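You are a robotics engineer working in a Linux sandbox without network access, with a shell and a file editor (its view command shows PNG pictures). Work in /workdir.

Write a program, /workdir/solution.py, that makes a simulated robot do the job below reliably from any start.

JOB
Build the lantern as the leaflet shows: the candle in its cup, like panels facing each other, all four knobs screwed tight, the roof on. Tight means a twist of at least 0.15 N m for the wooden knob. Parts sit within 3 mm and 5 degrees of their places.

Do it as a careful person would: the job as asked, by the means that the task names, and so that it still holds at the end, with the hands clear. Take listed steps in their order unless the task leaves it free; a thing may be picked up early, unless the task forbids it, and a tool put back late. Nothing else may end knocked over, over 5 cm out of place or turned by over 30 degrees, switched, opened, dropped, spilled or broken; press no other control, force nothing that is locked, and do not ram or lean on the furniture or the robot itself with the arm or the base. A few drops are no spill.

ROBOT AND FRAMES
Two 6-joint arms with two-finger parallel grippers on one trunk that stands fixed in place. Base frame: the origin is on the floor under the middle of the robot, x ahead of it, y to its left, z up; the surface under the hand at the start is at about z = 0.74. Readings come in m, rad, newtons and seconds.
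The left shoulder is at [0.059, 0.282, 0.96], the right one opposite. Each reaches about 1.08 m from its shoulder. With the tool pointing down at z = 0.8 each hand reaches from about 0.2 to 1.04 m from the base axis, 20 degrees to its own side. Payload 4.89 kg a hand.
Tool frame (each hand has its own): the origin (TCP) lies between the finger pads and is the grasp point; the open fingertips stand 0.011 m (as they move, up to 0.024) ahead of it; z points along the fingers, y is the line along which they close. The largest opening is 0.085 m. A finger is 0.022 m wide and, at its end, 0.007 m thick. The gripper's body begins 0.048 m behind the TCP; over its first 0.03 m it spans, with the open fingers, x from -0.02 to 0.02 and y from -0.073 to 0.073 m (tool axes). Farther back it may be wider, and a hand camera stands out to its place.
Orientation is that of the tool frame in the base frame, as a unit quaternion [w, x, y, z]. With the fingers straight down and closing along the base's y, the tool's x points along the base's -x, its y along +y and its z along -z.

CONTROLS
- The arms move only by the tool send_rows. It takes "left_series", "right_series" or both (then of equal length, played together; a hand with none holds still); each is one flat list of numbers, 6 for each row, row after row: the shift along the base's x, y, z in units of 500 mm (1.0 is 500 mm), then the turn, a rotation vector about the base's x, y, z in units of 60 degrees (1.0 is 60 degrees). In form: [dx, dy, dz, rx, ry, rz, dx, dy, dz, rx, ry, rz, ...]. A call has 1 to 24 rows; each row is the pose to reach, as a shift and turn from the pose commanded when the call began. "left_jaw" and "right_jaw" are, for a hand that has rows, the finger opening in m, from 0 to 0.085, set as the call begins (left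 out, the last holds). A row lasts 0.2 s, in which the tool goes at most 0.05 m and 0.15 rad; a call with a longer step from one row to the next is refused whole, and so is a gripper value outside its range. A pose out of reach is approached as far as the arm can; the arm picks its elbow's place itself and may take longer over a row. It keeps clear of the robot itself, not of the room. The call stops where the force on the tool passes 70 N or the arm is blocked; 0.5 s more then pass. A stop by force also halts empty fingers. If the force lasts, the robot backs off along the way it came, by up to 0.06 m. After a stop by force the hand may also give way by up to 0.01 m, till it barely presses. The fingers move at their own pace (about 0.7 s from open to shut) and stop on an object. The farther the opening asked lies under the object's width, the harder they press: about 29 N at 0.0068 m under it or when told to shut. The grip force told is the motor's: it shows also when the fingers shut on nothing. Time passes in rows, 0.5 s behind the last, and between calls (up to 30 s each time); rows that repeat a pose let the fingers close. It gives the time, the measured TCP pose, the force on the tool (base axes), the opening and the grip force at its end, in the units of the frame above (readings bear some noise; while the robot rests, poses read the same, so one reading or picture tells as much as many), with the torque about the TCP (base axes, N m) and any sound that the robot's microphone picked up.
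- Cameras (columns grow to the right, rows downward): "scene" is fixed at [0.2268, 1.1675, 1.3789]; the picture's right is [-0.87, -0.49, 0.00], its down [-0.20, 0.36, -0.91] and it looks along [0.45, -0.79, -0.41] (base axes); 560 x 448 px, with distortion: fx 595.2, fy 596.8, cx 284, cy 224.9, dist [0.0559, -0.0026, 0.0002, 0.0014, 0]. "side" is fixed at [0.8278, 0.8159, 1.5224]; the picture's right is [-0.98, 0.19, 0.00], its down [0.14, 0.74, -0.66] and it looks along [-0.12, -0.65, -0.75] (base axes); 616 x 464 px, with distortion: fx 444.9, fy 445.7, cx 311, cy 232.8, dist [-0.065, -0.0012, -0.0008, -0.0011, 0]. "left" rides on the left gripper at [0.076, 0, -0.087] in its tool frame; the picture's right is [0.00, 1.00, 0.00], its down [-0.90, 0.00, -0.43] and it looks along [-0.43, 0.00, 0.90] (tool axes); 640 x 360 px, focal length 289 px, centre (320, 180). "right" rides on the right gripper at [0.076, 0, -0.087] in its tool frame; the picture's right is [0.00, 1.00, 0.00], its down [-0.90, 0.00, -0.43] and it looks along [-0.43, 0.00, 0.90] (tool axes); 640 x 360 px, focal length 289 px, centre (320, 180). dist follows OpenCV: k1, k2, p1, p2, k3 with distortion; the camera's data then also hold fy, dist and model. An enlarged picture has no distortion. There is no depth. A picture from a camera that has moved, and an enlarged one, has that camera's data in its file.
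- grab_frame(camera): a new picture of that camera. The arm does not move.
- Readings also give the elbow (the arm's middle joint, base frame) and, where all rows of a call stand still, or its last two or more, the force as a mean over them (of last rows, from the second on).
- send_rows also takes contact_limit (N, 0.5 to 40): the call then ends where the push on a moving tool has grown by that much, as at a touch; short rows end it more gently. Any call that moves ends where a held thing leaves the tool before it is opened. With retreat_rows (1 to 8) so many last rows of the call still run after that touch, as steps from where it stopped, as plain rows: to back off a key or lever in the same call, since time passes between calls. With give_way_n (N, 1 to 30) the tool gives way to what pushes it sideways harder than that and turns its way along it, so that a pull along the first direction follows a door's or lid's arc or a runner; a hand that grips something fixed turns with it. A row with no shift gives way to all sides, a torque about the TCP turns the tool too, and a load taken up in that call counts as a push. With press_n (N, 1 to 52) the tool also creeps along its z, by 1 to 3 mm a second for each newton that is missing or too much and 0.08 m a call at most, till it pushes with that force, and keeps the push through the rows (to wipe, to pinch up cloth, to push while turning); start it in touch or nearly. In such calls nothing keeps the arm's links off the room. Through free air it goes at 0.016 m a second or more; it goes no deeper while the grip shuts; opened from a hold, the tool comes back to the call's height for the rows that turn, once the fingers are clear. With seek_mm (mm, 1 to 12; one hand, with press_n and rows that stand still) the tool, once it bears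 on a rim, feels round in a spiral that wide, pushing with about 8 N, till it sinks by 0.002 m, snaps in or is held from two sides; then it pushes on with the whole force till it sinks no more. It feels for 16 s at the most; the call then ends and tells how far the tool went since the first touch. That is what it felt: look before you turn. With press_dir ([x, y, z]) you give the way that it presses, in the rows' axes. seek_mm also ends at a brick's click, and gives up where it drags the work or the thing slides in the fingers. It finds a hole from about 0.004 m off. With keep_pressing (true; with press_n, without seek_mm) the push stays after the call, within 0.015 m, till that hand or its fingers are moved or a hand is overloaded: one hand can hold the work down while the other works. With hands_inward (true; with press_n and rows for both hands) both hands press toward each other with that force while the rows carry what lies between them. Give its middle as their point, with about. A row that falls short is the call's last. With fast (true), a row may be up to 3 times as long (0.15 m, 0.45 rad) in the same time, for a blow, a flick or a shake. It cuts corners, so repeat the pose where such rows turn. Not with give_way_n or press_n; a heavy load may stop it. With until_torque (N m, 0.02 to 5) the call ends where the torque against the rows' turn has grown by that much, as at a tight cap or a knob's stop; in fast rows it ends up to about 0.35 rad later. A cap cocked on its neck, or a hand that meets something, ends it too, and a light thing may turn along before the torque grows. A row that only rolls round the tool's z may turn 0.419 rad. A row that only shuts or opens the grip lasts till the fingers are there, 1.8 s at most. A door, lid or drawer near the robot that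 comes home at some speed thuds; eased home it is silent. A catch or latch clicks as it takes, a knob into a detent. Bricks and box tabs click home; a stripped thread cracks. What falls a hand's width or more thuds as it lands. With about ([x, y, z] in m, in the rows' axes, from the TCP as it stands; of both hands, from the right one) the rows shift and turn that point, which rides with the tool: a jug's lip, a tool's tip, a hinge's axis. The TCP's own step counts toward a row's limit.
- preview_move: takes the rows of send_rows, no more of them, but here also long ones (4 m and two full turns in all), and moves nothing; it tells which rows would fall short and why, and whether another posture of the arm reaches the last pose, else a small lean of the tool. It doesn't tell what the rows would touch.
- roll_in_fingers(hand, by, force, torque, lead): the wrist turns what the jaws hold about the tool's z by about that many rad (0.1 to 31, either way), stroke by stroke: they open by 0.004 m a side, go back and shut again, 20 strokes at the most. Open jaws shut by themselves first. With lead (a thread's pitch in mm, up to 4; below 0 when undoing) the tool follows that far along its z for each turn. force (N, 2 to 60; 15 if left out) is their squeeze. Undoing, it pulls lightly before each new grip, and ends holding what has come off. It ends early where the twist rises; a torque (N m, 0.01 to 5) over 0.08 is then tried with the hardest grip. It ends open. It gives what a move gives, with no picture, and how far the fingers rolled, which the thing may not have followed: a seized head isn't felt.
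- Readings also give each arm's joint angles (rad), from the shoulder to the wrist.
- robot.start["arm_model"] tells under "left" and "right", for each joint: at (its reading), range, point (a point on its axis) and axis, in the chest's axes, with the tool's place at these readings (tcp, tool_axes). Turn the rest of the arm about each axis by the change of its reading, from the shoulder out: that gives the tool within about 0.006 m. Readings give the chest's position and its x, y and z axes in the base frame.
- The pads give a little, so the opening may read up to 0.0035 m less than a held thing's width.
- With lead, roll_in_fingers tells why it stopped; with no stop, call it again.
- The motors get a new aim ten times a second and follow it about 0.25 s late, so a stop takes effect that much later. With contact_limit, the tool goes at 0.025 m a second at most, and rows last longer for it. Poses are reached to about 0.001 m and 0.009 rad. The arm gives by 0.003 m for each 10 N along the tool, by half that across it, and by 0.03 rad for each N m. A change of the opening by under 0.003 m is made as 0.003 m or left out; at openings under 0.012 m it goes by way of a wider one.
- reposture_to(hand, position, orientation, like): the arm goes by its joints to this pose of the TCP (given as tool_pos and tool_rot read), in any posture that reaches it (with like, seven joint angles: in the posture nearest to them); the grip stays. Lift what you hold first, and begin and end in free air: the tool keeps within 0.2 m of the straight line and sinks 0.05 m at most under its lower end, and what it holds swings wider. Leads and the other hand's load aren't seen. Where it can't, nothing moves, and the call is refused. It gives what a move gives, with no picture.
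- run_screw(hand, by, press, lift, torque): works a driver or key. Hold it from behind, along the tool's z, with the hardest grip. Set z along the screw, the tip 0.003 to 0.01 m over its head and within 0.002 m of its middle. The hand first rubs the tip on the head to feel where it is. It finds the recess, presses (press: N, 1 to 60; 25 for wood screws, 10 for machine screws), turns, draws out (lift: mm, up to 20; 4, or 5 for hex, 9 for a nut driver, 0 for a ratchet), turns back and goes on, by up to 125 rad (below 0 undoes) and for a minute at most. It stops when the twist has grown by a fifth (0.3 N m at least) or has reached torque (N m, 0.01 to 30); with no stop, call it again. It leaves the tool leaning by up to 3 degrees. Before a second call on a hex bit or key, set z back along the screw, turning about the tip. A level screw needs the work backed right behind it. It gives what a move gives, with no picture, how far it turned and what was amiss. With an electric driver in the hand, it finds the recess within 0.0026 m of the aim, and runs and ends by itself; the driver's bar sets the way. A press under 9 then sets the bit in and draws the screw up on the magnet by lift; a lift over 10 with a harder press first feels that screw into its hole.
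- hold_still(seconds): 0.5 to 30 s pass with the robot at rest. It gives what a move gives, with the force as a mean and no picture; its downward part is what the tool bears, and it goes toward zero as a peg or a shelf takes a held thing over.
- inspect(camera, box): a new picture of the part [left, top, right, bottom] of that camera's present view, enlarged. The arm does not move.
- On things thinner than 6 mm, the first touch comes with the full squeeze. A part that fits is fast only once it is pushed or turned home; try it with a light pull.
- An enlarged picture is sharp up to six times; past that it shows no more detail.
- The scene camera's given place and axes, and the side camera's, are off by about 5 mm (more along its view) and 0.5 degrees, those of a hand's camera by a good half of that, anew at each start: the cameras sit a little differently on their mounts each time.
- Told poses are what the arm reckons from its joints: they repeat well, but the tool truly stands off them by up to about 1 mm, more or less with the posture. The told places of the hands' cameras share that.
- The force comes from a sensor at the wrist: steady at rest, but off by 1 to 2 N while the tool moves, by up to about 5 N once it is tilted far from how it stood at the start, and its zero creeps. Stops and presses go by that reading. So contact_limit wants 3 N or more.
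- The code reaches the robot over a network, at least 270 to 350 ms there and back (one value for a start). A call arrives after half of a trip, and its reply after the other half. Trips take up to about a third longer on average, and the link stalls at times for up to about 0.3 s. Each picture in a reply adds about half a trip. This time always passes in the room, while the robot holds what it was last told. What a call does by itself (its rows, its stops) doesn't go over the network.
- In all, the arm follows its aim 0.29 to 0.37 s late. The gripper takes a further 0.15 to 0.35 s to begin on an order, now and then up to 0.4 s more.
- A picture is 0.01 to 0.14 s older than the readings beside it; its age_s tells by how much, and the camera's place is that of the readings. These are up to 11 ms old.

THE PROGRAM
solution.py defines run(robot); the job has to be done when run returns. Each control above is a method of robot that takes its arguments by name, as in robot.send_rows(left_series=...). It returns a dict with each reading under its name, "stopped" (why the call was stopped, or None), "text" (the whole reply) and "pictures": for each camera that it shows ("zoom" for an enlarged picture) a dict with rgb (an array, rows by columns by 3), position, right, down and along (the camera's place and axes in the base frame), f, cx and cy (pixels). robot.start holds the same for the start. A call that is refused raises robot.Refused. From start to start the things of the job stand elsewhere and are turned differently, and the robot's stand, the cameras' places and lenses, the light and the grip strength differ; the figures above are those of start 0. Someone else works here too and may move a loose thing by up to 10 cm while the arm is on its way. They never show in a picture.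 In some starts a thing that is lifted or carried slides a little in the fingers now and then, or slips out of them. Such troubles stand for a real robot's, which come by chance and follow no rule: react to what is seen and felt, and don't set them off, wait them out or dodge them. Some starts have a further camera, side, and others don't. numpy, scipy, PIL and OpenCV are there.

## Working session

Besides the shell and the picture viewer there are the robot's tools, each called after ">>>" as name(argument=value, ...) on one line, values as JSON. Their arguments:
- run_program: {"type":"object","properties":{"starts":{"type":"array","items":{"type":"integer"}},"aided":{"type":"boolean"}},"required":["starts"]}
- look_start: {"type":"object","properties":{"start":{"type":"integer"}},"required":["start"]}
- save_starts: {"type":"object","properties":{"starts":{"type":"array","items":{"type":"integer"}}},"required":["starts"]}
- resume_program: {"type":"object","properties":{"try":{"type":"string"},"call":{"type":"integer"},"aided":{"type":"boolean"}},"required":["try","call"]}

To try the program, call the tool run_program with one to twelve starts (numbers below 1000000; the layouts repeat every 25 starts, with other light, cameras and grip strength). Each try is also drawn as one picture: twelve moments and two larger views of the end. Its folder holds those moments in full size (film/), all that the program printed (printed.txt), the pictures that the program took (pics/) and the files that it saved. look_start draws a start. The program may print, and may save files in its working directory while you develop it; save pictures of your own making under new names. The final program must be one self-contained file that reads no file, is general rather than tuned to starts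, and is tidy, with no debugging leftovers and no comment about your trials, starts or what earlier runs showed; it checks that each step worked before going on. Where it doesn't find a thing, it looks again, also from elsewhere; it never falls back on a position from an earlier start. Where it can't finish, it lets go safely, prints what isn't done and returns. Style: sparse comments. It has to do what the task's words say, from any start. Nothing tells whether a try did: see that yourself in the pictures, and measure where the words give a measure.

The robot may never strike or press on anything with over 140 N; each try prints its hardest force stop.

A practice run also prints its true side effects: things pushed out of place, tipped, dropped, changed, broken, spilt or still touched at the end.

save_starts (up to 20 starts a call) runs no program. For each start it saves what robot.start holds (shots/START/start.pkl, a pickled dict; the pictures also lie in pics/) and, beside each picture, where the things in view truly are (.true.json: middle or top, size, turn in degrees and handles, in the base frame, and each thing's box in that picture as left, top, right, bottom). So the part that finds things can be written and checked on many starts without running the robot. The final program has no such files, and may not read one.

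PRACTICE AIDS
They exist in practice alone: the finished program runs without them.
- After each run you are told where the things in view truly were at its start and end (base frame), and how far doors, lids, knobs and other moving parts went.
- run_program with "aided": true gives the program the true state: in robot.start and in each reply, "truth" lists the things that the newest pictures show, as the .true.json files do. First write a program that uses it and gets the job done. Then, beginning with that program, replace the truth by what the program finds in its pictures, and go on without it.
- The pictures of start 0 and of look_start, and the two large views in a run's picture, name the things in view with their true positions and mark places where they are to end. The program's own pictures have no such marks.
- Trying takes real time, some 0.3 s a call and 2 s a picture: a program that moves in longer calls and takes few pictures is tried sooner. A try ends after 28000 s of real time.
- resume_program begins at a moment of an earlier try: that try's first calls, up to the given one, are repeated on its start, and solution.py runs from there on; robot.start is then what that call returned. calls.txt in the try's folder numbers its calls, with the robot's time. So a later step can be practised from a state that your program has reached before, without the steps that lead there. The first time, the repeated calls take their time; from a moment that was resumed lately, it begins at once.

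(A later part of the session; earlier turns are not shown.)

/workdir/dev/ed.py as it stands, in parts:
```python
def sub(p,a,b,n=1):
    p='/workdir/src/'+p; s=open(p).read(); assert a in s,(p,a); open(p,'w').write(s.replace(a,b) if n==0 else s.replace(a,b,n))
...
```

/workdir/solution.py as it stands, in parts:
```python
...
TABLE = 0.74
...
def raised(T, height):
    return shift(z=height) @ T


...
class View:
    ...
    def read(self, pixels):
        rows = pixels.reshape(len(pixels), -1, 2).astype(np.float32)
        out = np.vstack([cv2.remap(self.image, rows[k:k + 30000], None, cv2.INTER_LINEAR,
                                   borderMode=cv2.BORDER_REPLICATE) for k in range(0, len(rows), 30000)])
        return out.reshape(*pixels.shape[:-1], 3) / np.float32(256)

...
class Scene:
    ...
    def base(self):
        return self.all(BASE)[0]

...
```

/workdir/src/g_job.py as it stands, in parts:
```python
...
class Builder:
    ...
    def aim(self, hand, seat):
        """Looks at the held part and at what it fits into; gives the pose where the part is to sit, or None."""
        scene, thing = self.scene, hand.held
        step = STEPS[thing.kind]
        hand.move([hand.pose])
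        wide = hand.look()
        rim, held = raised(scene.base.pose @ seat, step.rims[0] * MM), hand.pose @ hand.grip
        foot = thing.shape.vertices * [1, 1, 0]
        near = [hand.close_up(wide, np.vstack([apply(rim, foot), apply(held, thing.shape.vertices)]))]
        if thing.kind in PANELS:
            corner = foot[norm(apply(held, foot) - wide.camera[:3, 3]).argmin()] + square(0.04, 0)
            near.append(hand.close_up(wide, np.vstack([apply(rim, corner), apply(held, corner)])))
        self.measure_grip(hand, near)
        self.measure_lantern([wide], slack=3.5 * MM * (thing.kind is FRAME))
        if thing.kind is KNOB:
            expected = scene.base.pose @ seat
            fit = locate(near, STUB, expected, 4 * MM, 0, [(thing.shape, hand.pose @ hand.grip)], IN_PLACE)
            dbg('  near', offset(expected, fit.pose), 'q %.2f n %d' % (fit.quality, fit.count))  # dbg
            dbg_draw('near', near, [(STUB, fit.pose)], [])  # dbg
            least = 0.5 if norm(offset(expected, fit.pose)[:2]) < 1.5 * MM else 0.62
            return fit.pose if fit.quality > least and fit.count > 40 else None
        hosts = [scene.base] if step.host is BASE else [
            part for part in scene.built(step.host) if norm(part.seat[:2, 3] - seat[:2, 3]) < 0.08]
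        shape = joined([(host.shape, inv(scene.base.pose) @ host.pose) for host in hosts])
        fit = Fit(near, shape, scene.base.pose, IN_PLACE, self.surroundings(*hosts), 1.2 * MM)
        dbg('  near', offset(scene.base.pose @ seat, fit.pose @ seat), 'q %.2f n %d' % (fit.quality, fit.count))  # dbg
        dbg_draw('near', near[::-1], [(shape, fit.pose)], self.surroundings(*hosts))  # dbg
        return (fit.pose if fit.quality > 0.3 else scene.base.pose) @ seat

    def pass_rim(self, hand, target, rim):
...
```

```bash
cd /workdir && python3 - <<'E'
exec(open('dev/ed.py').read())
sub('g_job.py','''        return (fit.pose if fit.quality > 0.3 else scene.base.pose) @ seat
''','''        base = fit.pose if fit.quality > 0.3 else scene.base.pose
        return raised(base, max(TABLE - base[2, 3], 0)) @ seat
''')
E
python3 build.py final && wc solution.py && sed -n 1,450p solution.py
```

```text
  2125  13114 106407 solution.py
"""Builds the lantern kit: cup, candle, posts, panels, top frame, knobs and roof."""
import collections
import contextlib
import copy
import functools
import itertools
import re

import cv2
import numpy as np
from scipy import ndimage
from scipy.spatial import ConvexHull
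from scipy.spatial.transform import Rotation

MM = 0.001
DEG = np.pi / 180
TABLE = 0.74
HANDS = ("left", "right")
UP = np.array([0.0, 0.0, 1.0])


# ---------------------------------------------------------------- poses

def pose(position=(0, 0, 0), turn=(0, 0, 0)):
    T = np.eye(4)
    T[:3, :3] = Rotation.from_rotvec(turn).as_matrix()
    T[:3, 3] = position
    return T


def shift(x=0.0, y=0.0, z=0.0):
    T = np.eye(4)
    T[:3, 3] = x, y, z
    return T


def turn_about(axis, angle):
    i, j = (axis + 1) % 3, (axis + 2) % 3
    T = np.eye(4)
    T[i, i] = T[j, j] = np.cos(angle)
    T[j, i] = np.sin(angle)
    T[i, j] = -T[j, i]
    return T


def rot_x(angle):
    return turn_about(0, angle)


def rot_y(angle):
    return turn_about(1, angle)


def rot_z(angle):
    return turn_about(2, angle)


def inv(T):
    out = np.eye(4)
    out[:3, :3] = T[:3, :3].T
    out[:3, 3] = -T[:3, :3].T @ T[:3, 3]
    return out


def apply(T, points):
    return np.asarray(points) @ T[:3, :3].T + T[:3, 3]


def offset(A, B):
    """Shift and turn that take A to B, in the axes both are given in."""
    return np.r_[B[:3, 3] - A[:3, 3], Rotation.from_matrix(B[:3, :3] @ A[:3, :3].T).as_rotvec()]


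def moved(T, twist):
    out = pose(turn=twist[3:]) @ T
    out[:3, 3] = T[:3, 3] + twist[:3]
    return out


def spun(T, point, turn):
    """The pose turned about a point of its own, by a rotation vector in the world's axes."""
    return moved(T @ shift(*point), np.r_[0, 0, 0, turn]) @ shift(*-point)


def raised(T, height):
    return shift(z=height) @ T


def heading(T):
    return np.arctan2(T[1, 0], T[0, 0])


def lean(T):
    return np.arccos(np.clip(T[2, 2], -1, 1))


def dot(a, b):
    return np.einsum("...i,...i", a, b)


def norm(v):
    return np.sqrt(dot(v, v))


# ---------------------------------------------------------------- shapes

def ring(radius, z, sides=32, at=(0, 0)):
    a = (np.arange(sides) + 0.5) * 2 * np.pi / sides
    return np.c_[at[0] + radius * np.cos(a), at[1] + radius * np.sin(a), np.full(sides, z)]


def square(side, z, at=(0, 0)):
    return ring(side / np.sqrt(2), z, 4, at)


def box(xs, ys, zs):
    return np.array(list(itertools.product(xs, ys, zs)), float)


def loop(points):
    return list(zip(points, np.roll(points, -1, axis=0)))


def facets(*rings):
    """The edges of a faceted body through these rings."""
    return sum((loop(r) for r in rings), []) + [e for a, b in zip(rings, rings[1:]) for e in zip(a, b)]


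def quarters(points):
    return [apply(rot_z(k * np.pi / 2), points) for k in range(4)]


def bounding_planes(vertices):
    planes = ConvexHull(vertices).equations
    return planes[np.unique(planes.round(6), axis=0, return_index=True)[1]]


class Shape:
    """A rigid part, given in mm: convex solids, crisp edges, and upright cones whose outline shows."""

    def __init__(self, solids, edges=(), cones=(), spacing=3.0, period=90):
        self.solids = [np.asarray(vertices, float) * MM for vertices in solids]
        self.cones = np.array(cones, float).reshape(-1, 6) * MM
        self.spacing = spacing * MM
        self.period = period * DEG
        planes = [bounding_planes(vertices) for vertices in self.solids]
        self.vertices, self.planes = np.vstack(self.solids), np.vstack(planes)
        self.first_vertices, self.first_planes = (np.cumsum([0] + [len(p) for p in parts[:-1]])
                                                  for parts in (self.solids, planes))
        self.middle = (self.vertices.min(0) + self.vertices.max(0)) / 2
        self.radius = norm(self.vertices - self.middle).max()
        self.height = self.vertices[:, 2].max()
        self.points, self.tangents = self.sample(np.reshape(edges, (-1, 2, 3)) * MM)

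    def sample(self, edges):
        """Evenly spaced points on these edges, and their tangents."""
        spans = edges[:, 1] - edges[:, 0]
        counts = (norm(spans) / self.spacing + 0.37).astype(int).clip(1)
        edge = np.repeat(np.arange(len(edges)), counts)
        shares = (np.arange(len(edge)) - (np.cumsum(counts) - counts)[edge] + 0.5) / counts[edge]
        return edges[edge, 0] + shares[:, None] * spans[edge], (spans / norm(spans)[:, None])[edge]

    def hides(self, eye, points, margin):
        """Which points the shape, grown by the margin, hides from the eye."""
        normals = self.planes[:, :3]
        rates = (normals @ (points - eye).T).astype(np.float32) + np.float32(1e-12)
        crossings = (margin - normals @ eye - self.planes[:, 3]).astype(np.float32)[:, None] / rates
        entries, exits = crossings * (rates < 0), np.where(rates > 0, crossings, 1)
        hidden = np.zeros(len(points), bool)
        for a, b in itertools.pairwise([*self.first_planes, None]):
            hidden |= entries[a:b].max(0, initial=0) < exits[a:b].min(0, initial=1)
        return hidden

    def distance(self, points):
        return np.maximum.reduceat(points @ self.planes[:, :3].T + self.planes[:, 3], self.first_planes, -1).min(-1)

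    def separations(self, other, T):
        """How far each solid of the other shape, at pose T, stays beyond a face of each of these."""
        heights = self.planes[:, :3] @ apply(T, other.vertices).T + self.planes[:, 3:]
        return np.maximum.reduceat(np.minimum.reduceat(heights, other.first_vertices, 1), self.first_planes, 0)

    def outline(self, eye):
        """Points and tangents of the edges that are seen from eye (in the shape's frame)."""
        points, tangents = self.points, self.tangents
        if len(self.cones):
            x, y, r0, z0, r1, z1 = self.cones.T
            cosines = (r0 + (r1 - r0) * (eye[2] - z0) / (z1 - z0)) / np.hypot(eye[0] - x, eye[1] - y).clip(1e-9)
            a = np.arctan2(eye[1] - y, eye[0] - x) + np.outer([-1, 1], np.arccos(cosines.clip(-1, 1)))
            ends = np.array([[x + r * np.cos(a), y + r * np.sin(a), z + 0 * a] for r, z in ((r0, z0), (r1, z1))])
            flanks = self.sample(ends.transpose(2, 3, 0, 1)[:, np.abs(cosines) < 1].reshape(-1, 2, 3))
            points, tangents = np.vstack([points, flanks[0]]), np.vstack([tangents, flanks[1]])
        rays = points - eye
        seen = ~self.hides(eye, points, -0.1 * MM) & (dot(rays, tangents) ** 2 < 0.9775 * dot(rays, rays))
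        return points[seen], tangents[seen]


def joined(bodies, period=90):
    """One shape of several upright ones, each given with its pose."""
    whole = Shape([apply(T, solid) / MM for shape, T in bodies for solid in shape.solids], period=period)
    whole.points = np.vstack([apply(T, shape.points) for shape, T in bodies])
    whole.tangents = np.vstack([shape.tangents @ T[:3, :3].T for shape, T in bodies])
    whole.cones = np.vstack([shape.cones + [T[0, 3], T[1, 3], 0, T[2, 3], 0, T[2, 3]] for shape, T in bodies])
    return whole


def gap(a, A, b, B):
    """A lower bound on the distance between two shapes."""
    T = inv(A) @ B
    rough = norm(apply(T, b.middle) - a.middle) - a.radius - b.radius
    return rough if rough > 0.03 else np.maximum(a.separations(b, T), b.separations(a, inv(T)).T).min()


def lowest(shape, T):
    return (shape.vertices @ T[2, :3]).min() + T[2, 3]


def highest(shape, T):
    return (shape.vertices @ T[2, :3]).max() + T[2, 3]


def line(A, B, step=0.035, turn=0.11):
    """Poses on the straight way from A (left out) to B."""
    twist = offset(A, B)
    count = int(max(norm(twist[:3]) / step, norm(twist[3:]) / turn)) + 1
    return [moved(A, twist * (k + 1) / count) for k in range(count)]


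def subdivided(poses, step, turn=0.11):
    """The way through these poses (the first left out) in short steps."""
    return [T for A, B in itertools.pairwise(poses) for T in line(A, B, step, turn)]


# ---------------------------------------------------------------- the gripper and the kit

MOUNT = shift(0.0763, 0, -0.0872) @ rot_y(-25.48 * DEG) @ rot_z(np.pi / 2)


def fingertip(opening):
    """How far the fingertips stand ahead of the tool's origin."""
    return np.sqrt(0.0572 ** 2 - (opening / 2 - 0.005) ** 2) - 0.0327


def finger_solids(opening_mm):
    y, tip = opening_mm / 2, fingertip(opening_mm * MM) / MM
    knuckle = 62 + 8 * (opening_mm / 85) ** 0.5
    finger = [box((-11, 11), (y, y + 7), (tip - 37.5, tip)),
              box((-8, 8), (y + 7, y + 13.5), (tip - 40, tip - 6)),
              np.vstack([box((-14, 14), (y + 3, y + 14), (tip - 39,)), box((-18, 18), (y + 2, y + 34), (tip - 48,)),
                         box((-20, 20), (6, knuckle), (-62 - y / 2, -78 - y / 3))])]
    return finger + [v * [1, -1, 1] for v in finger]


@functools.cache
def fingers(opening_mm):
    return Shape(finger_solids(opening_mm))


@functools.cache
def gripper(opening_mm):
    """Fingers, palm, wrist and camera in the tool frame."""
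    palm = np.vstack([box((-20, 20), (-20, 20), (-48,)), box((-20, 20), (-42, 42), (-75, -100))])
    wrist = np.vstack([ring(39, -99, 12), ring(41, -300, 12)])
    camera = np.vstack([box((64, 99), (-13, 13), (-82, -115)), box((36,), (-6, 6), (-115, -128))])
    return Shape(finger_solids(opening_mm) + [palm, wrist, camera, box((-56, -30), (-15, 15), (-82, -121))])


def make_pads():
    """The edges of the wide open finger pads that the hand's own camera sees."""
    a = np.linspace(0, np.pi / 2, 4)
    corner = np.c_[6.4 + 4.55 * np.cos(a), 0 * a, 5.45 + 4.55 * np.sin(a)]
    rim = np.vstack([(10.95, 0, -27.5), corner, corner[::-1] * [-1, 1, 1], (-10.95, 0, -14)])
    edges = []
    for side in (1, -1):
        face, inner, outer = (rim + [0, side * y, 0] for y in (42.92, 44.64, 49.72))
        edges += loop(face)[4:9] + [inner[:2], outer[:2], (inner[0], outer[0]), (inner[2], outer[2])]
    return Shape([box((-20, 20), (-20, 20), (-200, -160))], edges, spacing=1.2)


PADS = make_pads()

RODS = square(108.2, 0)[:, :2]
BOARD, ROD_TOP, RACK_DEPTH = 26.0, 150.0, 18.0
CANDLE_HEIGHT, POST_LENGTH, PANEL_HEIGHT, FRAME_HEIGHT = 59.2, 110.0, 105.0, 12.0


def make_base():
    solids = [box((-80, 80), (-80, 80), (0, 2)), box((-78.2, 78.2), (-78.2, 78.2), (2, BOARD))]
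    edges = facets(square(156.4, 2), square(156.4, BOARD)) + loop(square(159.4, 0)) + loop(ring(26.8, BOARD))
    cones = []
    for at in RODS:
        solids.append(np.vstack([ring(2.6, BOARD, 12, at), ring(2.6, ROD_TOP, 12, at)]))
        edges += loop(square(25.2, BOARD, at)) + loop(ring(2.3, ROD_TOP, 12, at)) + loop(ring(2.95, 143, 12, at))
        cones += [(*at, 2.6, BOARD, 2.6, 143), (*at, 2.95, 143, 2.95, 149)]
    return Shape(solids, edges, cones, spacing=4)


def make_stub():
    """The end of a rod where it stands out of the top frame."""
    tip = ring(2, 6, 24)
    return Shape([np.vstack([ring(3.07, 0, 24), ring(3.07, 5, 24), tip])], loop(tip),
                 [(0, 0, 3.07, 0, 3.07, 5), (0, 0, 3.07, 5, 2, 6)], spacing=0.4, period=0)


def make_cup():
    edges = loop(ring(26, 0)) + loop(ring(26, 18)) + loop(ring(23.2, 18))
    return Shape([np.vstack([ring(26, 0), ring(26, 18)])], edges, [(0, 0, 26, 0, 26, 18)], period=0)


def make_candle():
    foot, top = ring(21, 0), ring(20, CANDLE_HEIGHT)
    solids = [np.vstack([foot, ring(21, 58), top]), np.vstack([ring(3, 59, 8), ring(1, 76, 8)])]
    return Shape(solids, loop(foot) + loop(top), [(0, 0, 21, 0, 21, 58), (0, 0, 3.5, 66, 0.8, 76)], period=0)


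def make_post():
    section = np.vstack(quarters([(12, -3.6, 0), (7, -3.6, 0), (7, 3.6, 0), (12, 3.6, 0), (12, 12, 0)]))
    solids = [box((-7, 7), (-7, 7), (0, POST_LENGTH))] + quarters(box((3.6, 12), (3.6, 12), (0, POST_LENGTH)))
    bores = loop(ring(3.67, 0, 16)) + loop(ring(3.67, POST_LENGTH, 16))
    return Shape(solids, facets(section, section + [0, 0, POST_LENGTH]) + bores, spacing=2.5)


def make_panel():
    half = np.array([(44.2, 0, 0), (46.5, 0, 2.3), (46.5, 0, PANEL_HEIGHT - 2.3), (44.2, 0, PANEL_HEIGHT)])
    layers = [np.vstack([half, half[::-1] * [-1, 1, 1]]) + [0, y, 0] for y in np.linspace(-3, 3, 9)]
    across = [edge for a, b in zip(layers[1:-2], layers[2:-1]) for edge in zip(a, b)]
    return Shape([np.vstack(layers[::8])], loop(layers[0]) + loop(layers[8]) + across, spacing=7, period=180)


def make_open_panel(windows, passage):
    """A panel with a passage for a finger, and its windows: only those of the near face show, and not edge on."""
    plain = make_panel()
    edges = [(a, b) for window in windows for side in (1, -1) for y in (3, -3)
             for a, b in loop(np.array([(side * x, y, z) for x, z in window])) if a[0] or b[0]]
    seen = Shape([plain.vertices / MM], edges, spacing=5)
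    outer = np.abs(plain.tangents[:, 1]) < 0.5
    seen.points = np.vstack([seen.points, plain.points[outer]])
    seen.tangents = np.vstack([seen.tangents, plain.tangents[outer]])
    level = np.mean(passage, axis=0)[1]
    below = [(31, 0)] + [(x, z) for x, z in passage if z < level + 1]
    above = [(31, PANEL_HEIGHT)] + [(x, z) for x, z in passage if z > level - 1]
    shape = Shape([box(xs, (-3, 3), (0, PANEL_HEIGHT)) for xs in ((-46.5, -31), (31, 46.5))]
                  + [np.vstack([box((-x, x), (-3, 3), [z]) for x, z in half]) for half in (below, above)], period=180)
    shape.points = seen.points[::2]
    shape.outline = lambda eye: (seen if abs(eye[1]) > 0.2 * norm(eye - plain.middle) else plain).outline(eye)
    return shape


def make_frame():
    edges = facets(square(150, 0), square(150, FRAME_HEIGHT)) + facets(square(66, 0), square(66, FRAME_HEIGHT))
    edges += sum((loop(ring(3.65, FRAME_HEIGHT, 12, at)) for at in RODS), [])
    return Shape(quarters(box((33, 75), (-75, 75), (0, FRAME_HEIGHT))), edges, spacing=4)


def make_knob():
    rings = [ring(r, z, 8) for r, z in ((9, 0), (13.5, 6), (13.5, 19), (7, 26))]
    return Shape([np.vstack(rings)], facets(*rings) + loop(ring(3.3, 0, 24)), spacing=2, period=45)


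def make_roof():
    rings = [square(76, 7), square(76, 11), square(22, 37)]
    finial = np.vstack([ring(11, 45), ring(11, 59), ring(7, 62)])
    return Shape([np.vstack(rings), finial, box((-32, 32), (-32, 32), (0, 7))], facets(*rings) + loop(ring(11, 45)),
                 [(0, 0, 11, 45, 11, 57), (0, 0, 6, 37, 6, 45)])


def make_rack():
    rings = [box((-84.5,), (-56, 56), (z,)).tolist() + box((84.5,), (56, -56), (z,)).tolist() for z in (0, 24)]
    rings = np.array(rings)
    return Shape([np.vstack(rings), box((-107, 107), (-12, 12), (0, 6))], facets(*rings), spacing=4, period=180)


def make_leaflet():
    sheet = np.array([(-74, -210, 0), (-74, 210, 0), (74, 210, 257), (74, -210, 257)])
    return Shape([np.vstack([sheet, sheet[2:] * [1, 1, 0]])], loop(sheet), spacing=8, period=360)


class Kind:
    """A sort of thing. Its colour is given against the table's; its sites are poses whose y the jaws close along.

    The hand's camera has to stay sight (mm) away from its axis to tell how it is held. Tipped are the ways in which it
    may lie, the first with its top toward the robot. A kind with a role is another form of that kind."""

    def __init__(self, name, shape, colour, count=1, width=0.0, sites=(), bites=(), sight=0.0, tipped=(), role=None):
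        self.name, self.shape, self.colour, self.count, self.width = name, shape, colour, count, width * MM
        self.role = role or self
        self.turns = np.array([rot_z(a) for a in np.arange(0, 6.28, shape.period or 15 * DEG)])
        self.upright = [(np.eye(4), shape.period)] * (role is None)
        self.tipped = [(self.resting(T), shape.period if T[2, 2] < -0.9 else 2 * np.pi) for T in tipped]
        grasps, costs = [], []
        for turn, (rank, site), flip, tilt, (shallow, bite) in itertools.product(
                self.turns, enumerate(sites), (0, np.pi), np.arange(48) * 7.5 * DEG, enumerate(bites)):
            grasp = turn @ site @ rot_y(tilt) @ rot_z(flip) @ shift(z=bite * MM - fingertip(self.width))
            if norm((grasp @ MOUNT)[:2, 3]) >= sight * MM:
                grasps.append(grasp)
                costs.append(0.1 * rank + 0.3 * shallow)
        single = np.unique(np.round(grasps, 4) + 0.0, axis=0, return_index=True)[1]
        self.grasps, self.costs = np.array(grasps)[single], np.array(costs)[single]

    def resting(self, T):
        x, y, _ = apply(T, self.shape.middle)
        return shift(-x, -y, -lowest(self.shape, T)) @ T


def site(x=0.0, y=0.0, z=0.0):
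    return shift(x * MM, y * MM, z * MM)


ON_SIDE = rot_y(-np.pi / 2)
LEAFLET = Kind("leaflet", make_leaflet(), (0.0, -0.13, -0.02))
RACK = Kind("rack", make_rack(), None)
BASE = Kind("base", make_base(), (-0.79, 0.17, -0.04), 1, 5.3,
            [site(*RODS[0], 128) @ rot_z(turn * DEG) for turn in (45, 75, 15, 135, 105, -15)], [18])
CUP = Kind("cup", make_cup(), (-0.35, -0.2, -0.03), 1, 52, [site(z=10)], [4.5, 2, -0.5],
           tipped=[ON_SIDE, rot_y(np.pi)])
CANDLE = Kind("candle", make_candle(), (0.04, 0.03, 0.01), 1, 42, [site(z=42)], [13, 6], tipped=[ON_SIDE])
POST = Kind("post", make_post(), (-0.19, -0.07, -0.02), 4, 24, [site(z=94)], [14, 7, 3], tipped=[ON_SIDE])
PANELS = [Kind(name, make_panel(), colour, 2, 6, [site(x, 0, 96) for x in (0, 18, -18)], [12, 6], 70)
          for name, colour in (("arched panel", (-1.1, -0.1, -0.03)), ("crossed panel", (-0.68, -0.03, 0.12)))]
ARCHED, CROSSED = PANELS
ARCHES = [[(2.7, 12.5), (31, 12.5), (31, 45.8), (2.7, 45.8)],
          [(2.7, 51.3), (30.5, 51.3), (25.5, 68), (15, 82.5), (2.7, 91.5)]]
CROSS = [[(31, 18.3), (31, 86.7), (4.2, 52.5)], [(27, 92.5), (0, 57.8), (0, 92.5)], [(27, 12.5), (0, 47.2), (0, 12.5)]]
# A flat panel is taken across its border; the high site keeps a leaning finger's lower corner amid a window.
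FLAT = {kind: Kind(kind.name, shape, colour, 2, 15.5, [site(38.75, 20, z) @ rot_z(np.pi / 2)],
                   [21, 18.3, 15.5], tipped=[ON_SIDE @ rot_z(-np.pi / 2)], role=kind)
        for kind, shape, colour, z in (
            (ARCHED, make_open_panel(ARCHES, ARCHES[0]), (-0.8, -0.15, -0.03), 29),
            (CROSSED, make_open_panel(CROSS, [(31, 14), (31, 91), (1, 52.5)]), (-0.3, -0.09, 0.13), 52.5))}
ASKEW = {kind: Kind(kind.name, FLAT[kind].shape, np.add(kind.colour, FLAT[kind].colour) / 2, 2, 6,
                    [site(x, 0, z) for x, z in ((0, 96), (38, 52.5), (38, 96), (38, 9), (0, 9))],
                    [12, 6], tipped=[ON_SIDE], role=kind) for kind in PANELS}
FRAME = Kind("top frame", make_frame(), (-0.65, 0.2, -0.04), 1, 42, [site(x, 54, 6) for x in (0, 10, -10)],
             [4.4, 3, 1.5, 0, -1.5])
KNOB = Kind("knob", make_knob(), (-0.06, 0.2, 0.03), 4, 25,
            [site(z=12) @ rot_x(turn * DEG) for turn in (0, 90, 22, -22, 68, -68, 45, -45)]
            + [site(z=12) @ rot_z(22 * DEG)], [8.5, 5, 2], tipped=[ON_SIDE, rot_y(np.pi)])
ROOF = Kind("roof", make_roof(), (-0.2, -0.17, -0.03), 1, 22,
            [site(z=54) @ rot_z(turn * DEG) for turn in (0, 15, -15, 30, -30, 45)], [11, 7, 4, 1.5],
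            tipped=[rot_y(-119.4 * DEG)])
REVERSIBLE = POST, CROSSED, FRAME
STUB = make_stub()
SLOTS = [site(x, 0, 6) @ rot_z(np.pi / 2) for x in (-63, -21, 21, 63)]
FULL_RACK = Kind("rack", joined([(RACK.shape, np.eye(4))] + [(ARCHED.shape, slot) for slot in SLOTS], 180), None)


def fallen_forms(kind):
    return [FLAT[kind], ASKEW[kind]] if kind in PANELS else [kind]


# ---------------------------------------------------------------- pictures and model fitting
```

```bash
cd /workdir && sed -n 450,925p solution.py
```

```text
# ---------------------------------------------------------------- pictures and model fitting

MOUNT_SPREAD = np.array([3 * MM] * 3 + [0.3 * DEG] * 3)
RESTING = np.array([0.02, 0.02, 0.001, 0.002, 0.002, 0.3])
PERCHED = np.array([0.02, 0.02, 0.004, 0.06, 0.06, 0.3])


def tint(rgb):
    return np.log(rgb + 12)


class View:
    """A hand camera's picture, with the tool's pose and the camera's true place on the tool."""

    def __init__(self, picture, mount, opening):
        told = np.eye(4)
        told[:3, :3] = Rotation.from_matrix(np.c_[picture["right"], picture["down"], picture["along"]]).as_matrix()
        told[:3, 3] = picture["position"]
        self.tool = told @ inv(MOUNT)
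        self.mount = mount
        self.fingers = fingers(round(max(opening, 0) / MM))
        self.f = picture["f"]
        self.centre = np.array([picture["cx"], picture["cy"]]) - 0.5
        self.size = np.array(picture["rgb"].shape[1::-1])
        image = cv2.GaussianBlur(picture["rgb"].astype(np.float32), (0, 0), 0.8)
        self.image = (256 * image).astype(np.uint16)
        self.edges, self.noise = self.find_edges(image)

    @property
    def camera(self):
        return self.tool @ self.mount

    def in_tool(self):
        """The same picture, with the tool's frame for the world."""
        view = copy.copy(self)
        view.tool = np.eye(4)
        return view

    def project(self, points):
        q = apply(inv(self.camera), points)
        return q[..., :2] / np.maximum(q[..., 2:], 1e-4) * self.f + self.centre

    def scale(self, point):
        """Pixels to the metre at this point."""
        return self.f / max(apply(inv(self.camera), point)[2], 0.02)

    def shows(self, pixels, border=3):
        return (pixels > border).all(-1) & (pixels < self.size - 1 - border).all(-1)

    def read(self, pixels):
        rows = pixels.reshape(len(pixels), -1, 2).astype(np.float32)
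        out = np.vstack([cv2.remap(self.image, rows[k:k + 30000], None, cv2.INTER_LINEAR,
                                   borderMode=cv2.BORDER_REPLICATE) for k in range(0, len(rows), 30000)])
        return out.reshape(*pixels.shape[:-1], 3) / np.float32(256)

    def find_edges(self, image):
        """Thin edges as unit vectors of twice their normal's angle, and the noise in the gradient."""
        gx, gy = (cv2.Sobel(image, cv2.CV_32F, *d, scale=1 / 8) for d in ((1, 0), (0, 1)))
        double = np.dstack([dot(gx, gx) - dot(gy, gy), 2 * dot(gx, gy)])
        power = norm(double) + 1e-6
        noise = max(1.0, 3 * float(np.sqrt(np.quantile(power[::4, ::4], 0.3))))
        angle = np.arctan2(double[..., 1], double[..., 0]) / 2
        x, y = np.meshgrid(*(np.arange(n, dtype=np.float32) for n in self.size))
        ridge = np.ones(power.shape, bool)
        for s in (-1, 1):
            ridge &= power >= cv2.remap(power, x + s * np.cos(angle), y + s * np.sin(angle), cv2.INTER_LINEAR)
        return (double * (127 * ridge / (power + 4 * noise ** 2))[..., None]).round().astype(np.int8), noise

    def free_of(self, solids):
        """The pixels that show none of these convex solids."""
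        free = np.ones(self.image.shape[:2], np.uint8)
        for solid in solids:
            cv2.fillConvexPoly(free, cv2.convexHull(self.project(solid).clip(-2e4, 2e4).astype(np.int32)), 0)
        return cv2.erode(free, np.ones((2 * int(self.f / 100) + 1,) * 2, np.uint8))

    def free_of_gripper(self):
        return self.free_of([apply(self.tool, solid) for solid in self.fingers.solids])

    def bare(self):
        """The pixels that show empty table top, and the table's colour."""
        colours = tint(cv2.GaussianBlur(self.image / np.float32(256), (0, 0), 0.8))
        slope = np.sqrt(sum(cv2.Sobel(colours, cv2.CV_32F, *d, scale=1 / 8) ** 2 for d in ((1, 0), (0, 1))).mean(2))
        smooth = (slope < max(0.012, 4 * np.quantile(slope[::4, ::4], 0.1))) * self.free_of_gripper
        count, labels, stats, _ = cv2.connectedComponentsWithStats(cv2.erode(smooth, np.ones((3, 3))), connectivity=4)
        pixels = self.project(grid(0.5, 0.01) * [0.4, 1, 1] + [0.85, 0, TABLE])
        x, y = pixels[self.shows(pixels)].astype(int).T
        votes = np.bincount(labels[y, x], minlength=count) * (np.arange(count) > 0)
        table = np.median(colours[labels == votes.argmax()][::7], axis=0)
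        bare = np.zeros(count, np.uint8)
        for label in np.flatnonzero((stats[:, 4] > 1500) & (votes > 0)):
            bare[label] = np.std(np.median(colours[labels == label][::7], axis=0) - table) < 0.02
        return bare[labels], table

    def lookup(self, mask, points):
        pixels = self.project(points)
        x, y = np.moveaxis(np.round(pixels).clip(0, self.size - 1).astype(int), -1, 0)
        return self.shows(pixels) & (mask[y, x] > 0)

    def normals(self, points, tangents):
        along = self.project(points + 1e-4 * tangents) - self.project(points)
        return along[:, ::-1] * [1, -1] / np.maximum(norm(along), 1e-9)[:, None]

    def nearest_edges(self, pixels, normals, reach):
        """Distance along each normal to the best edge, and how clear that edge is (0 to 1)."""
        steps = np.arange(-2 * np.ceil(reach) - 3, 2 * np.ceil(reach) + 4) / 2
        tangents = normals[:, ::-1] * [1, -1]
        profile = self.read(pixels[:, None, None] + steps[:, None, None] * normals[:, None, None]
                            + np.arange(-2, 3)[:, None] * tangents[:, None, None]).mean(2)
        slope = norm(profile[:, 2:] - profile[:, :-2])
        before, here, after = slope[:, :-2], slope[:, 1:-1], slope[:, 2:]
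        steps = steps[2:-2]
        merit = (here >= after) * (here > before) * here / (here + 6 * self.noise) * np.exp(-(steps / reach) ** 2)
        best = np.arange(len(pixels)), merit.argmax(1)
        before, here, after = before[best], here[best], after[best]
        distance = steps[best[1]] + 0.25 * ((before - after) / np.minimum(before - 2 * here + after, -1e-6)).clip(-1, 1)
        return distance, (merit[best] > 0) * here ** 2 / (here ** 2 + (1.5 * self.noise) ** 2)


@functools.lru_cache(20)
def edge_field(view, blur, masked):
    """A view's edges spread over some pixels, in bytes about 128; the third channel tells where the picture counts."""
    free = view.free_of_gripper.copy() if masked else np.ones_like(view.free_of_gripper)
    free[[0, -1]] = free[:, [0, -1]] = 0
    spread = cv2.GaussianBlur((view.edges * free[..., None]).astype(np.float32), (0, 0), blur) * float(2.5 * blur / 127)
    return (np.dstack([spread * (free / np.maximum(norm(spread), 1))[..., None], free]) * 127 + 128.5).astype(np.uint8)


def in_line(eye, middle, radius, others):
    """Those of the others that may come between the eye and a ball."""
    if not others:
        return []
    sight, toward = middle - eye, np.array([apply(T, shape.middle) for shape, T in others]) - eye
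    shares = (toward @ sight / (sight @ sight)).clip(0, 1)
    misses = 0.8 * norm(toward - np.outer(shares, sight)) - radius * shares
    return [body for body, miss in zip(others, misses) if miss < body[0].radius]


def visible_outline(view, shape, T, others):
    eye = view.camera[:3, 3]
    points, tangents = shape.outline(apply(inv(T), eye))
    world = apply(T, points)
    seen = view.shows(view.project(world))
    others = others + [(view.fingers, view.tool)] * (shape is not PADS)
    for other, P in in_line(eye, apply(T, shape.middle), shape.radius, others):
        back = inv(P)
        seen[seen] = ~other.hides(apply(back, eye), apply(back, world[seen]), 0.7 * MM)
    return points[seen], tangents[seen]


def edge_support(view, points, tangents, shifts, blur, masked):
    """Summed edge response, and the number of points that count, for each shift of an outline."""
    field = edge_field(view, 2 ** (round(2 * np.log2(max(blur, 0.8))) / 2), masked)
    nx, ny = view.normals(points + shifts.mean(0), tangents).T.astype(np.float32)
    back = inv(view.camera)
    a, b = apply(back, points).astype(np.float32), (shifts @ back[:3, :3].T).astype(np.float32)
    zoom = np.float32(view.f) / np.maximum(a[:, 2] + b[:, 2:], np.float32(0.01))
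    u, v = ((a[:, k] + b[:, k:k + 1]) * zoom + np.float32(view.centre[k]) for k in (0, 1))
    found = cv2.remap(field, u, v, cv2.INTER_LINEAR, borderValue=(128, 128, 128)) - np.float32(128)
    return (found[..., 0] @ (nx * nx - ny * ny) + found[..., 1] @ (2 * nx * ny)) / 127, found[..., 2].sum(1) / 127


def best_guess(views, shape, guesses, shifts, step, others, masked=True, most=300):
    """Of all the guessed poses, each under all the shifts, the one that most edges agree with, and its merit."""
    best, top = guesses[0], -np.inf
    for T in guesses:
        support, count = np.zeros(len(shifts)), np.zeros(len(shifts))
        for view in views:
            points, tangents = visible_outline(view, shape, T, others)
            if len(points) > 4:
                thin = slice(None, None, 1 + len(points) // most)
                s, n = edge_support(view, apply(T, points[thin]), tangents[thin] @ T[:3, :3].T, shifts,
                                    0.6 * step * view.scale(apply(T, shape.middle)), masked)
                support += s
                count += n
        merit = support / np.maximum(count, max(0.7 * count.max(), 0.2 * min(len(shape.points), most) * len(views)))
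        if merit.max() > top:
            best, top = shift(*shifts[merit.argmax()]) @ T, merit.max()
    return best, top


def grid(reach, step, a=(1, 0, 0), b=(0, 1, 0)):
    ticks = np.arange(-round(reach / step), round(reach / step) + 1) * step
    return (ticks[:, None, None] * np.asarray(a) + ticks[:, None] * np.asarray(b)).reshape(-1, 3)


class Matches:
    """Edge points of a shape, each with the line in the picture that it was found on."""

    def __init__(self, view, shape, T, others, reach):
        self.view = view
        self.points, tangents = visible_outline(view, shape, T, others)
        if not len(self.points):
            return
        world = apply(T, self.points)
        pixels = view.project(world)
        self.normals = view.normals(world, tangents @ T[:3, :3].T)
        reach = max(2.0, reach * view.scale(world.mean(0)))
        distance, self.clear = view.nearest_edges(pixels, self.normals, reach)
        self.lines = (pixels * self.normals).sum(1) + distance
        self.width = reach / 2

    def equations(self, T):
        """Residuals (pixels), their weights, and their change with the point's place."""
        camera = self.view.camera
        world = apply(T, self.points)
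        q = apply(inv(camera), world)
        residual = self.lines - (self.view.project(world) * self.normals).sum(1)
        slope = np.c_[self.normals, -(self.normals * q[:, :2]).sum(1) / q[:, 2]] * self.view.f / q[:, 2:]
        return residual, self.clear / (1 + (residual / self.width) ** 2) ** 2, slope @ camera[:3, :3].T, world


class Fit:
    """A shape's pose, fitted to the edges in some views; quality is the share of its edges found."""

    def __init__(self, views, shape, T, spread=RESTING, others=(), reach=1.5 * MM, prior=None):
        prior = T if prior is None else prior
        stiffness = np.diag(spread ** -2.0)
        stiffness[3:, 3:] += (not shape.period) * 1e6 * np.outer(T[:3, 2], T[:3, 2])
        self.pose, self.quality, self.count = T, 0.0, 0
        for share in (1, 0.7, 0.45, 0.3, 0.2):
            self.matches = [m for m in (Matches(v, shape, self.pose, list(others), share * reach) for v in views)
                            if len(m.points)]
            if not self.matches:
                return
            for _ in range(3):
                A, b = stiffness.copy(), stiffness @ offset(self.pose, prior)
                for match in self.matches:
                    residual, weight, slope, world = match.equations(self.pose)
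                    J = np.c_[slope, np.cross(world - self.pose[:3, 3], slope)]
                    A += J.T @ (J * weight[:, None]) / 2
                    b += J.T @ (weight * residual) / 2
                self.pose = moved(self.pose, np.linalg.solve(A, b))
        for match in self.matches:
            match.trust = match.equations(self.pose)[1]
        weights = np.concatenate([m.trust for m in self.matches])
        self.quality, self.count = weights.mean(), len(weights)


def locate(views, shape, T, reach, swing, others=(), spread=RESTING):
    """Fits a shape that lies within reach (m) and swing (rad) of pose T, at that height."""
    others = list(others)
    step = max(reach / 14, 0.6 * MM, 0.8 / max(v.scale(T[:3, 3]) for v in views))
    while True:
        width = max(norm(shape.vertices[:, :2]).max(), shape.radius * np.sin(lean(T)))
        turns = round(swing * width / step / 1.5)
        guesses = [spun(T, shape.middle, k * swing / max(turns, 1) * UP) for k in range(-turns, turns + 1)]
        T = best_guess(views, shape, guesses, grid(reach, step), step, others)[0]
        if step <= 1.5 * MM:
            return Fit(views, shape, T, spread, others, 1.5 * step + 0.5 * MM)
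        reach, swing, step = 2 * step, min(swing, 3 * step / width), max(step / 3, 1.2 * MM)


def calibrate(mount, groups):
    """Corrects a camera's mount (in place) from groups of fits; each group saw one thing at rest."""
    poses = [fits[0].pose for fits, _, _ in groups]
    size = 6 + 6 * len(groups)
    for width in (30, 10, 4, 2, 1.5, 1.5):
        A, b = np.zeros((size, size)), np.zeros(size)
        A[:6, :6] = np.diag(MOUNT_SPREAD ** -2.0)
        b[:6] = A[:6, :6] @ offset(mount, MOUNT)
        for k, (fits, prior, spread) in enumerate(groups):
            own = np.arange(6 + 6 * k, 12 + 6 * k)
            A[own, own] = spread ** -2.0
            b[own] = spread ** -2.0 * offset(poses[k], prior)
            both = np.r_[0:6, own]
            for fit in fits:
                for match in fit.matches:
                    residual, _, slope, world = match.equations(poses[k])
                    weight = match.trust / (1 + (residual / width) ** 2) * 30 / max(match.trust.sum(), 30)
                    tool, eye = match.view.tool[:3, :3], match.view.camera[:3, 3]
                    J = np.c_[-slope @ tool, -np.cross(world - eye, slope) @ tool,
                              slope, np.cross(world - poses[k][:3, 3], slope)]
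                    A[np.ix_(both, both)] += J.T @ (J * weight[:, None])
                    b[both] += J.T @ (weight * residual)
        change = np.linalg.solve(A, b)
        mount[:] = moved(mount, change[:6])
        poses = [moved(T, change[6 + 6 * k:12 + 6 * k]) for k, T in enumerate(poses)]
    return poses


def fit_pads(views):
    """Finds the open pads in the hand's own pictures, as a group for calibrate."""
    views = [v.in_tool() for v in views]
    spread = np.array([3 * MM] * 3 + [0.3 * DEG] * 3)
    guesses = [best_guess(views, PADS, [shift(z=z)], grid(13 * MM, 0.6 * MM), 0.6 * MM, [], masked=False)[0]
               for z in np.arange(-12, 13, 1.5) * MM]
    best = max((Fit(views, PADS, T, spread, reach=0.8 * MM) for T in guesses), key=lambda fit: fit.quality)
    return [Fit(views, PADS, best.pose, spread, reach=0.6 * MM)], np.eye(4), np.array([0.1 * MM] * 3 + [0.002] * 3)


# ---------------------------------------------------------------- finding things

CELL = 3 * MM
CELLS = np.dstack(np.meshgrid(np.arange(0.45, 1.35, CELL), np.arange(-0.9, 0.9, CELL), [TABLE], indexing="ij"))
TINT_AXES = np.array([[1, 1, 1], [3, 0, -3], [-1.5, 3, -1.5]]) / 3
TINT_SPREAD = np.array([0.35, 0.07, 0.04])
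CUBE = box(*[(0, -1, 1)] * 3)


def likeness(view, kind, rgb):
    if kind.colour is None:
        return 1.0
    return np.exp(-0.5 * norm(((tint(rgb) - view.bare[1]) @ TINT_AXES.T - kind.colour) / TINT_SPREAD) ** 2)


def colour_match(views, kind, T, others):
    """How well the colour inside a shape's outline suits its kind (0 to 1)."""
    shape, shares = kind.role.shape, []
    for view in views:
        points = visible_outline(view, shape, T, others)[0]
        if len(points) > 10:
            pixels = view.project(apply(T, shape.middle + 0.8 * (points - shape.middle)))
            shares.append(likeness(view, kind, np.median(view.read(pixels), axis=0)))
    return np.median(shares) if shares else 0.0


def score(views, kind, fit, others):
    """How surely a fit shows a thing of this kind, from its edges and its colour."""
    shown = min(1, fit.count / (0.6 * len(kind.shape.points)))
    return fit.quality * shown * np.sqrt(colour_match(views, kind, fit.pose, others))


def footprint(shape, T):
    """The bounding lines of a shape's shadow on the table."""
    return ConvexHull(apply(T, shape.vertices)[:, :2]).equations


def outside(lines, points):
    return (points[..., :2] @ lines[:, :2].T + lines[:, 2]).max(-1)


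def clear_views(views, point, others, most=5):
    """The nearest views in which nothing hides this point."""
    def clear(view):
        eye = view.camera[:3, 3]
        return view.lookup(view.free_of_gripper, point) and not any(
            shape.hides(apply(inv(T), eye), apply(inv(T), [point]), 0)[0]
            for shape, T in in_line(eye, point, 0, others))

    return list(itertools.islice(filter(clear, sorted(views, key=lambda view: -view.scale(point))), most))


def flame_first(views, T, others):
    """The pose of a lying candle, turned end for end if the yellow flame shows at its other end."""
    end_for_end = site(z=CANDLE_HEIGHT) @ rot_y(np.pi)

    def yellowness(P):
        flame = apply(P, np.outer(CANDLE_HEIGHT + np.array([4, 6, 8]), UP * MM))
        seen = clear_views(views, flame[1], others + [(CANDLE.shape, P @ end_for_end)])
        return np.median([((tint(v.read(v.project(flame))) - v.bare[1]) @ TINT_AXES[1]).max() for v in seen] or 0.2)

    return max(T, T @ end_for_end, key=yellowness)


def other_way_up(view, T):
    """Whether a cup at T shows its flat bottom where its shaded hollow should be, or the reverse."""
    top = apply(T, CUP.shape.middle) + np.vstack([ring(radius, 9) for radius in range(5, 22, 4)]) * MM
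    hollow = tint(view.read(view.project(top))).mean(1).std() > 0.07
    return abs(T[2, 2]) > 0.9 and hollow != (T[2, 2] > 0)


def narrowed(view, kind, reach, others):
    """The view with only the edges that border on the kind's colour, and the pixels far from that colour.

    Others of the kind don't count."""
    twins = [apply(T, shape.vertices) for shape, T in others if shape is kind.role.shape]
    suits = np.sqrt(likeness(view, kind, view.image / 256)) * view.free_of(twins)
    view = copy.copy(view)
    view.edges = view.edges * cv2.dilate(suits, np.ones((5, 5)))[..., None]
    far = ndimage.distance_transform_edt(cv2.erode(suits, np.ones((3, 3))) < 0.5) > reach
    return view, far * view.free_of_gripper


def attitudes(kind, step):
    """All the ways a kind may lie, a step (m) apart at its rim, in sets that differ only in their heading."""
    shape = kind.shape
    quarter = int(np.ceil(np.pi / 2 * shape.radius / step))
    spins = 2 * int(np.ceil(shape.period * norm(shape.vertices[:, :2]).max() / step / 2)) or 1
    for pitch in np.arange(1 + quarter * (1 if kind.role in REVERSIBLE else 2)) * np.pi / 2 / quarter:
        turns = np.linspace(0, 2 * np.pi, 1 + int(4 * quarter * np.sin(pitch)), endpoint=False)
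        for spin in np.arange(spins) * shape.period / spins:
            rest = kind.resting(rot_y(pitch) @ rot_z(spin))
            yield [rot_z(turn) @ rest for turn in turns]


def extent(bare):
    """The columns of cells that the table top spans; a wall of its colour lies apart and shows in fewer views."""
    sure, likely = ((bare >= views).sum(0) > 0.15 / CELL for views in (6, 2))
    return np.flatnonzero(ndimage.binary_propagation(sure, mask=likely))


class Survey:
    """Views of the whole table, where in them it is bare, and for each kind what may be one, with its score."""

    def __init__(self, views):
        self.views = views
        self.candidates = collections.defaultdict(list)
        bare = sum(v.lookup(v.bare[0], CELLS).astype(int) for v in views)
        columns = extent(bare)
        rows = extent(bare[:, columns].T)
        self.corners = CELLS[rows[0], columns[0], :2] - 4 * MM, CELLS[rows[-1], columns[-1], :2] + 4 * MM
        self.room = ndimage.distance_transform_edt(bare == 0) * CELL
        self.room[((CELLS[..., :2] < self.corners[0]) | (CELLS[..., :2] > self.corners[1])).any(-1)] = 0

    def spots(self, kind, rest, stride, others):
        """The cells where a thing may lie: not bare, not taken by another, and of its colour."""
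        inner = -footprint(kind.shape, rest)[:, 2].max()
        spots = CELLS[::stride, ::stride][self.room[::stride, ::stride] > 0.8 * inner]
        for other in others:
            spots = spots[outside(footprint(*other), spots) > 0.5 * inner]
        if len(spots) and stride == 1:
            middles = spots + apply(rest, kind.shape.middle)
            suits = [likeness(v, kind, v.read(v.project(middles))) * v.lookup(v.free_of_gripper, middles)
                     for v in self.views]
            spots = spots[np.sort(suits, axis=0)[-2] > 0.3]
        return spots

    def search(self, kind, rests, others, tries):
        """The best fits of a kind in any of these resting poses; each has a score from edges and colour."""
        shape, guesses = kind.shape, []
        for rest, period in rests:
            width = norm(apply(rest, shape.vertices)[:, :2]).max()
            stride = 1 + (width > 0.08) + (width > 0.2)
            spots = self.spots(kind, rest, stride, others)
            tiles = np.floor(spots[:, :2] / (0.04 * stride)) @ [1000, 1]
            turns = np.linspace(0, period, 1 + int(period * width / (1.6 * stride * CELL)), endpoint=False)
            for tile in np.unique(tiles):
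                middle = spots[tiles == tile].mean(0)
                near = clear_views(self.views, middle + apply(rest, shape.middle), others)
                if len(near) > 1:
                    poses = [shift(*middle) @ rot_z(turn) @ rest for turn in turns]
                    T, merit = best_guess(near, shape, poses, spots[tiles == tile] - middle, stride * CELL, others)
                    guesses.append((merit * np.sqrt(colour_match(near, kind, T, others)), T, near,
                                    1.5 * stride * CELL / width * (period > 0)))
        fits = []
        for _, T, near, swing in sorted(guesses, key=lambda guess: -guess[0]):
            if len(fits) < tries and all(gap(shape, T, shape, fit.pose) > -3 * MM for fit in fits if fit.score > 0.4):
                if kind is LEAFLET:
                    near, along = self.views, np.outer(np.arange(-0.2, 0.2, 0.004), T[:3, 1])
                    T = best_guess(near, shape, [locate(near, shape, T, 6 * MM, swing).pose], along, 0.006, [])[0]
                fits.append(locate(near, shape, T, 4 * MM, swing, others))
                fits[-1].score = score(near, kind, fits[-1], others)
        return fits

    def search_near(self, kind, place, others, tries=16):
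        """The best fits of a kind round a place, where it may lean on other things or lie on top of them."""
        shape, guesses, fits = kind.shape, [], []
        step = np.clip(shape.radius / 12, 3.5 * MM, 6 * MM)
        tops = {round(apply(T, solid)[:, 2].max(), 2) for body, T in others for solid in body.solids
                if outside(footprint(body, T), place) < 0.09 and body is not LEAFLET.shape}
        middle = np.r_[place[:2], TABLE]
        views = clear_views(self.views, middle + 0.06 * UP, [], 6)
        coloured, masks = zip(*(narrowed(view, kind, 0.4 * shape.radius * view.scale(middle + 0.06 * UP), others)
                                for view in views))
        shifts = np.vstack([grid(0.12, step) + (level - TABLE) * UP for level in tops | {TABLE}])
        room = np.min([body.distance(apply(inv(T), middle + shifts + 0.012 * UP)) for body, T in others], axis=0)
        shifts = shifts[room > -0.01]
        for rests in attitudes(kind, 2.4 * step):
            middles = middle + shifts + apply(rests[0], shape.middle)
            doubts = sum(view.lookup(mask, middles) for view, mask in zip(views, masks))
            likely = shifts[doubts <= max(1, doubts.min())]
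            T, merit = best_guess(coloured, shape, [shift(*middle) @ rest for rest in rests], likely, step, [], most=70)
            if all(gap(shape, T, *body) > -8 * MM for body in others):
                guesses.append((merit * np.sqrt(colour_match(views, kind, T, others)), T))
        for _, T in sorted(guesses, key=lambda guess: -guess[0])[:tries]:
            views = clear_views(self.views, apply(T, shape.middle), [], 9) or self.views
            for share in (0.7, 0.4, 0.25):
                poses = [spun(T, shape.middle, share * 1.5 * step / shape.radius * turn) for turn in CUBE]
                T = best_guess(views, shape, poses, share * step * box(*[range(-2, 3)] * 3), share * step, others)[0]
            fit = Fit(views, shape, T, PERCHED, others, 2.5 * MM)
            fit.score = score(views, kind, fit, others)
            if kind is FRAME:  # Its sheen hides its colour when it leans.
                fit.score = max(fit.score, fit.quality - 0.32)
            if kind is KNOB and all(gap(shape, fit.pose, *body) > 6 * MM for body in others):
```

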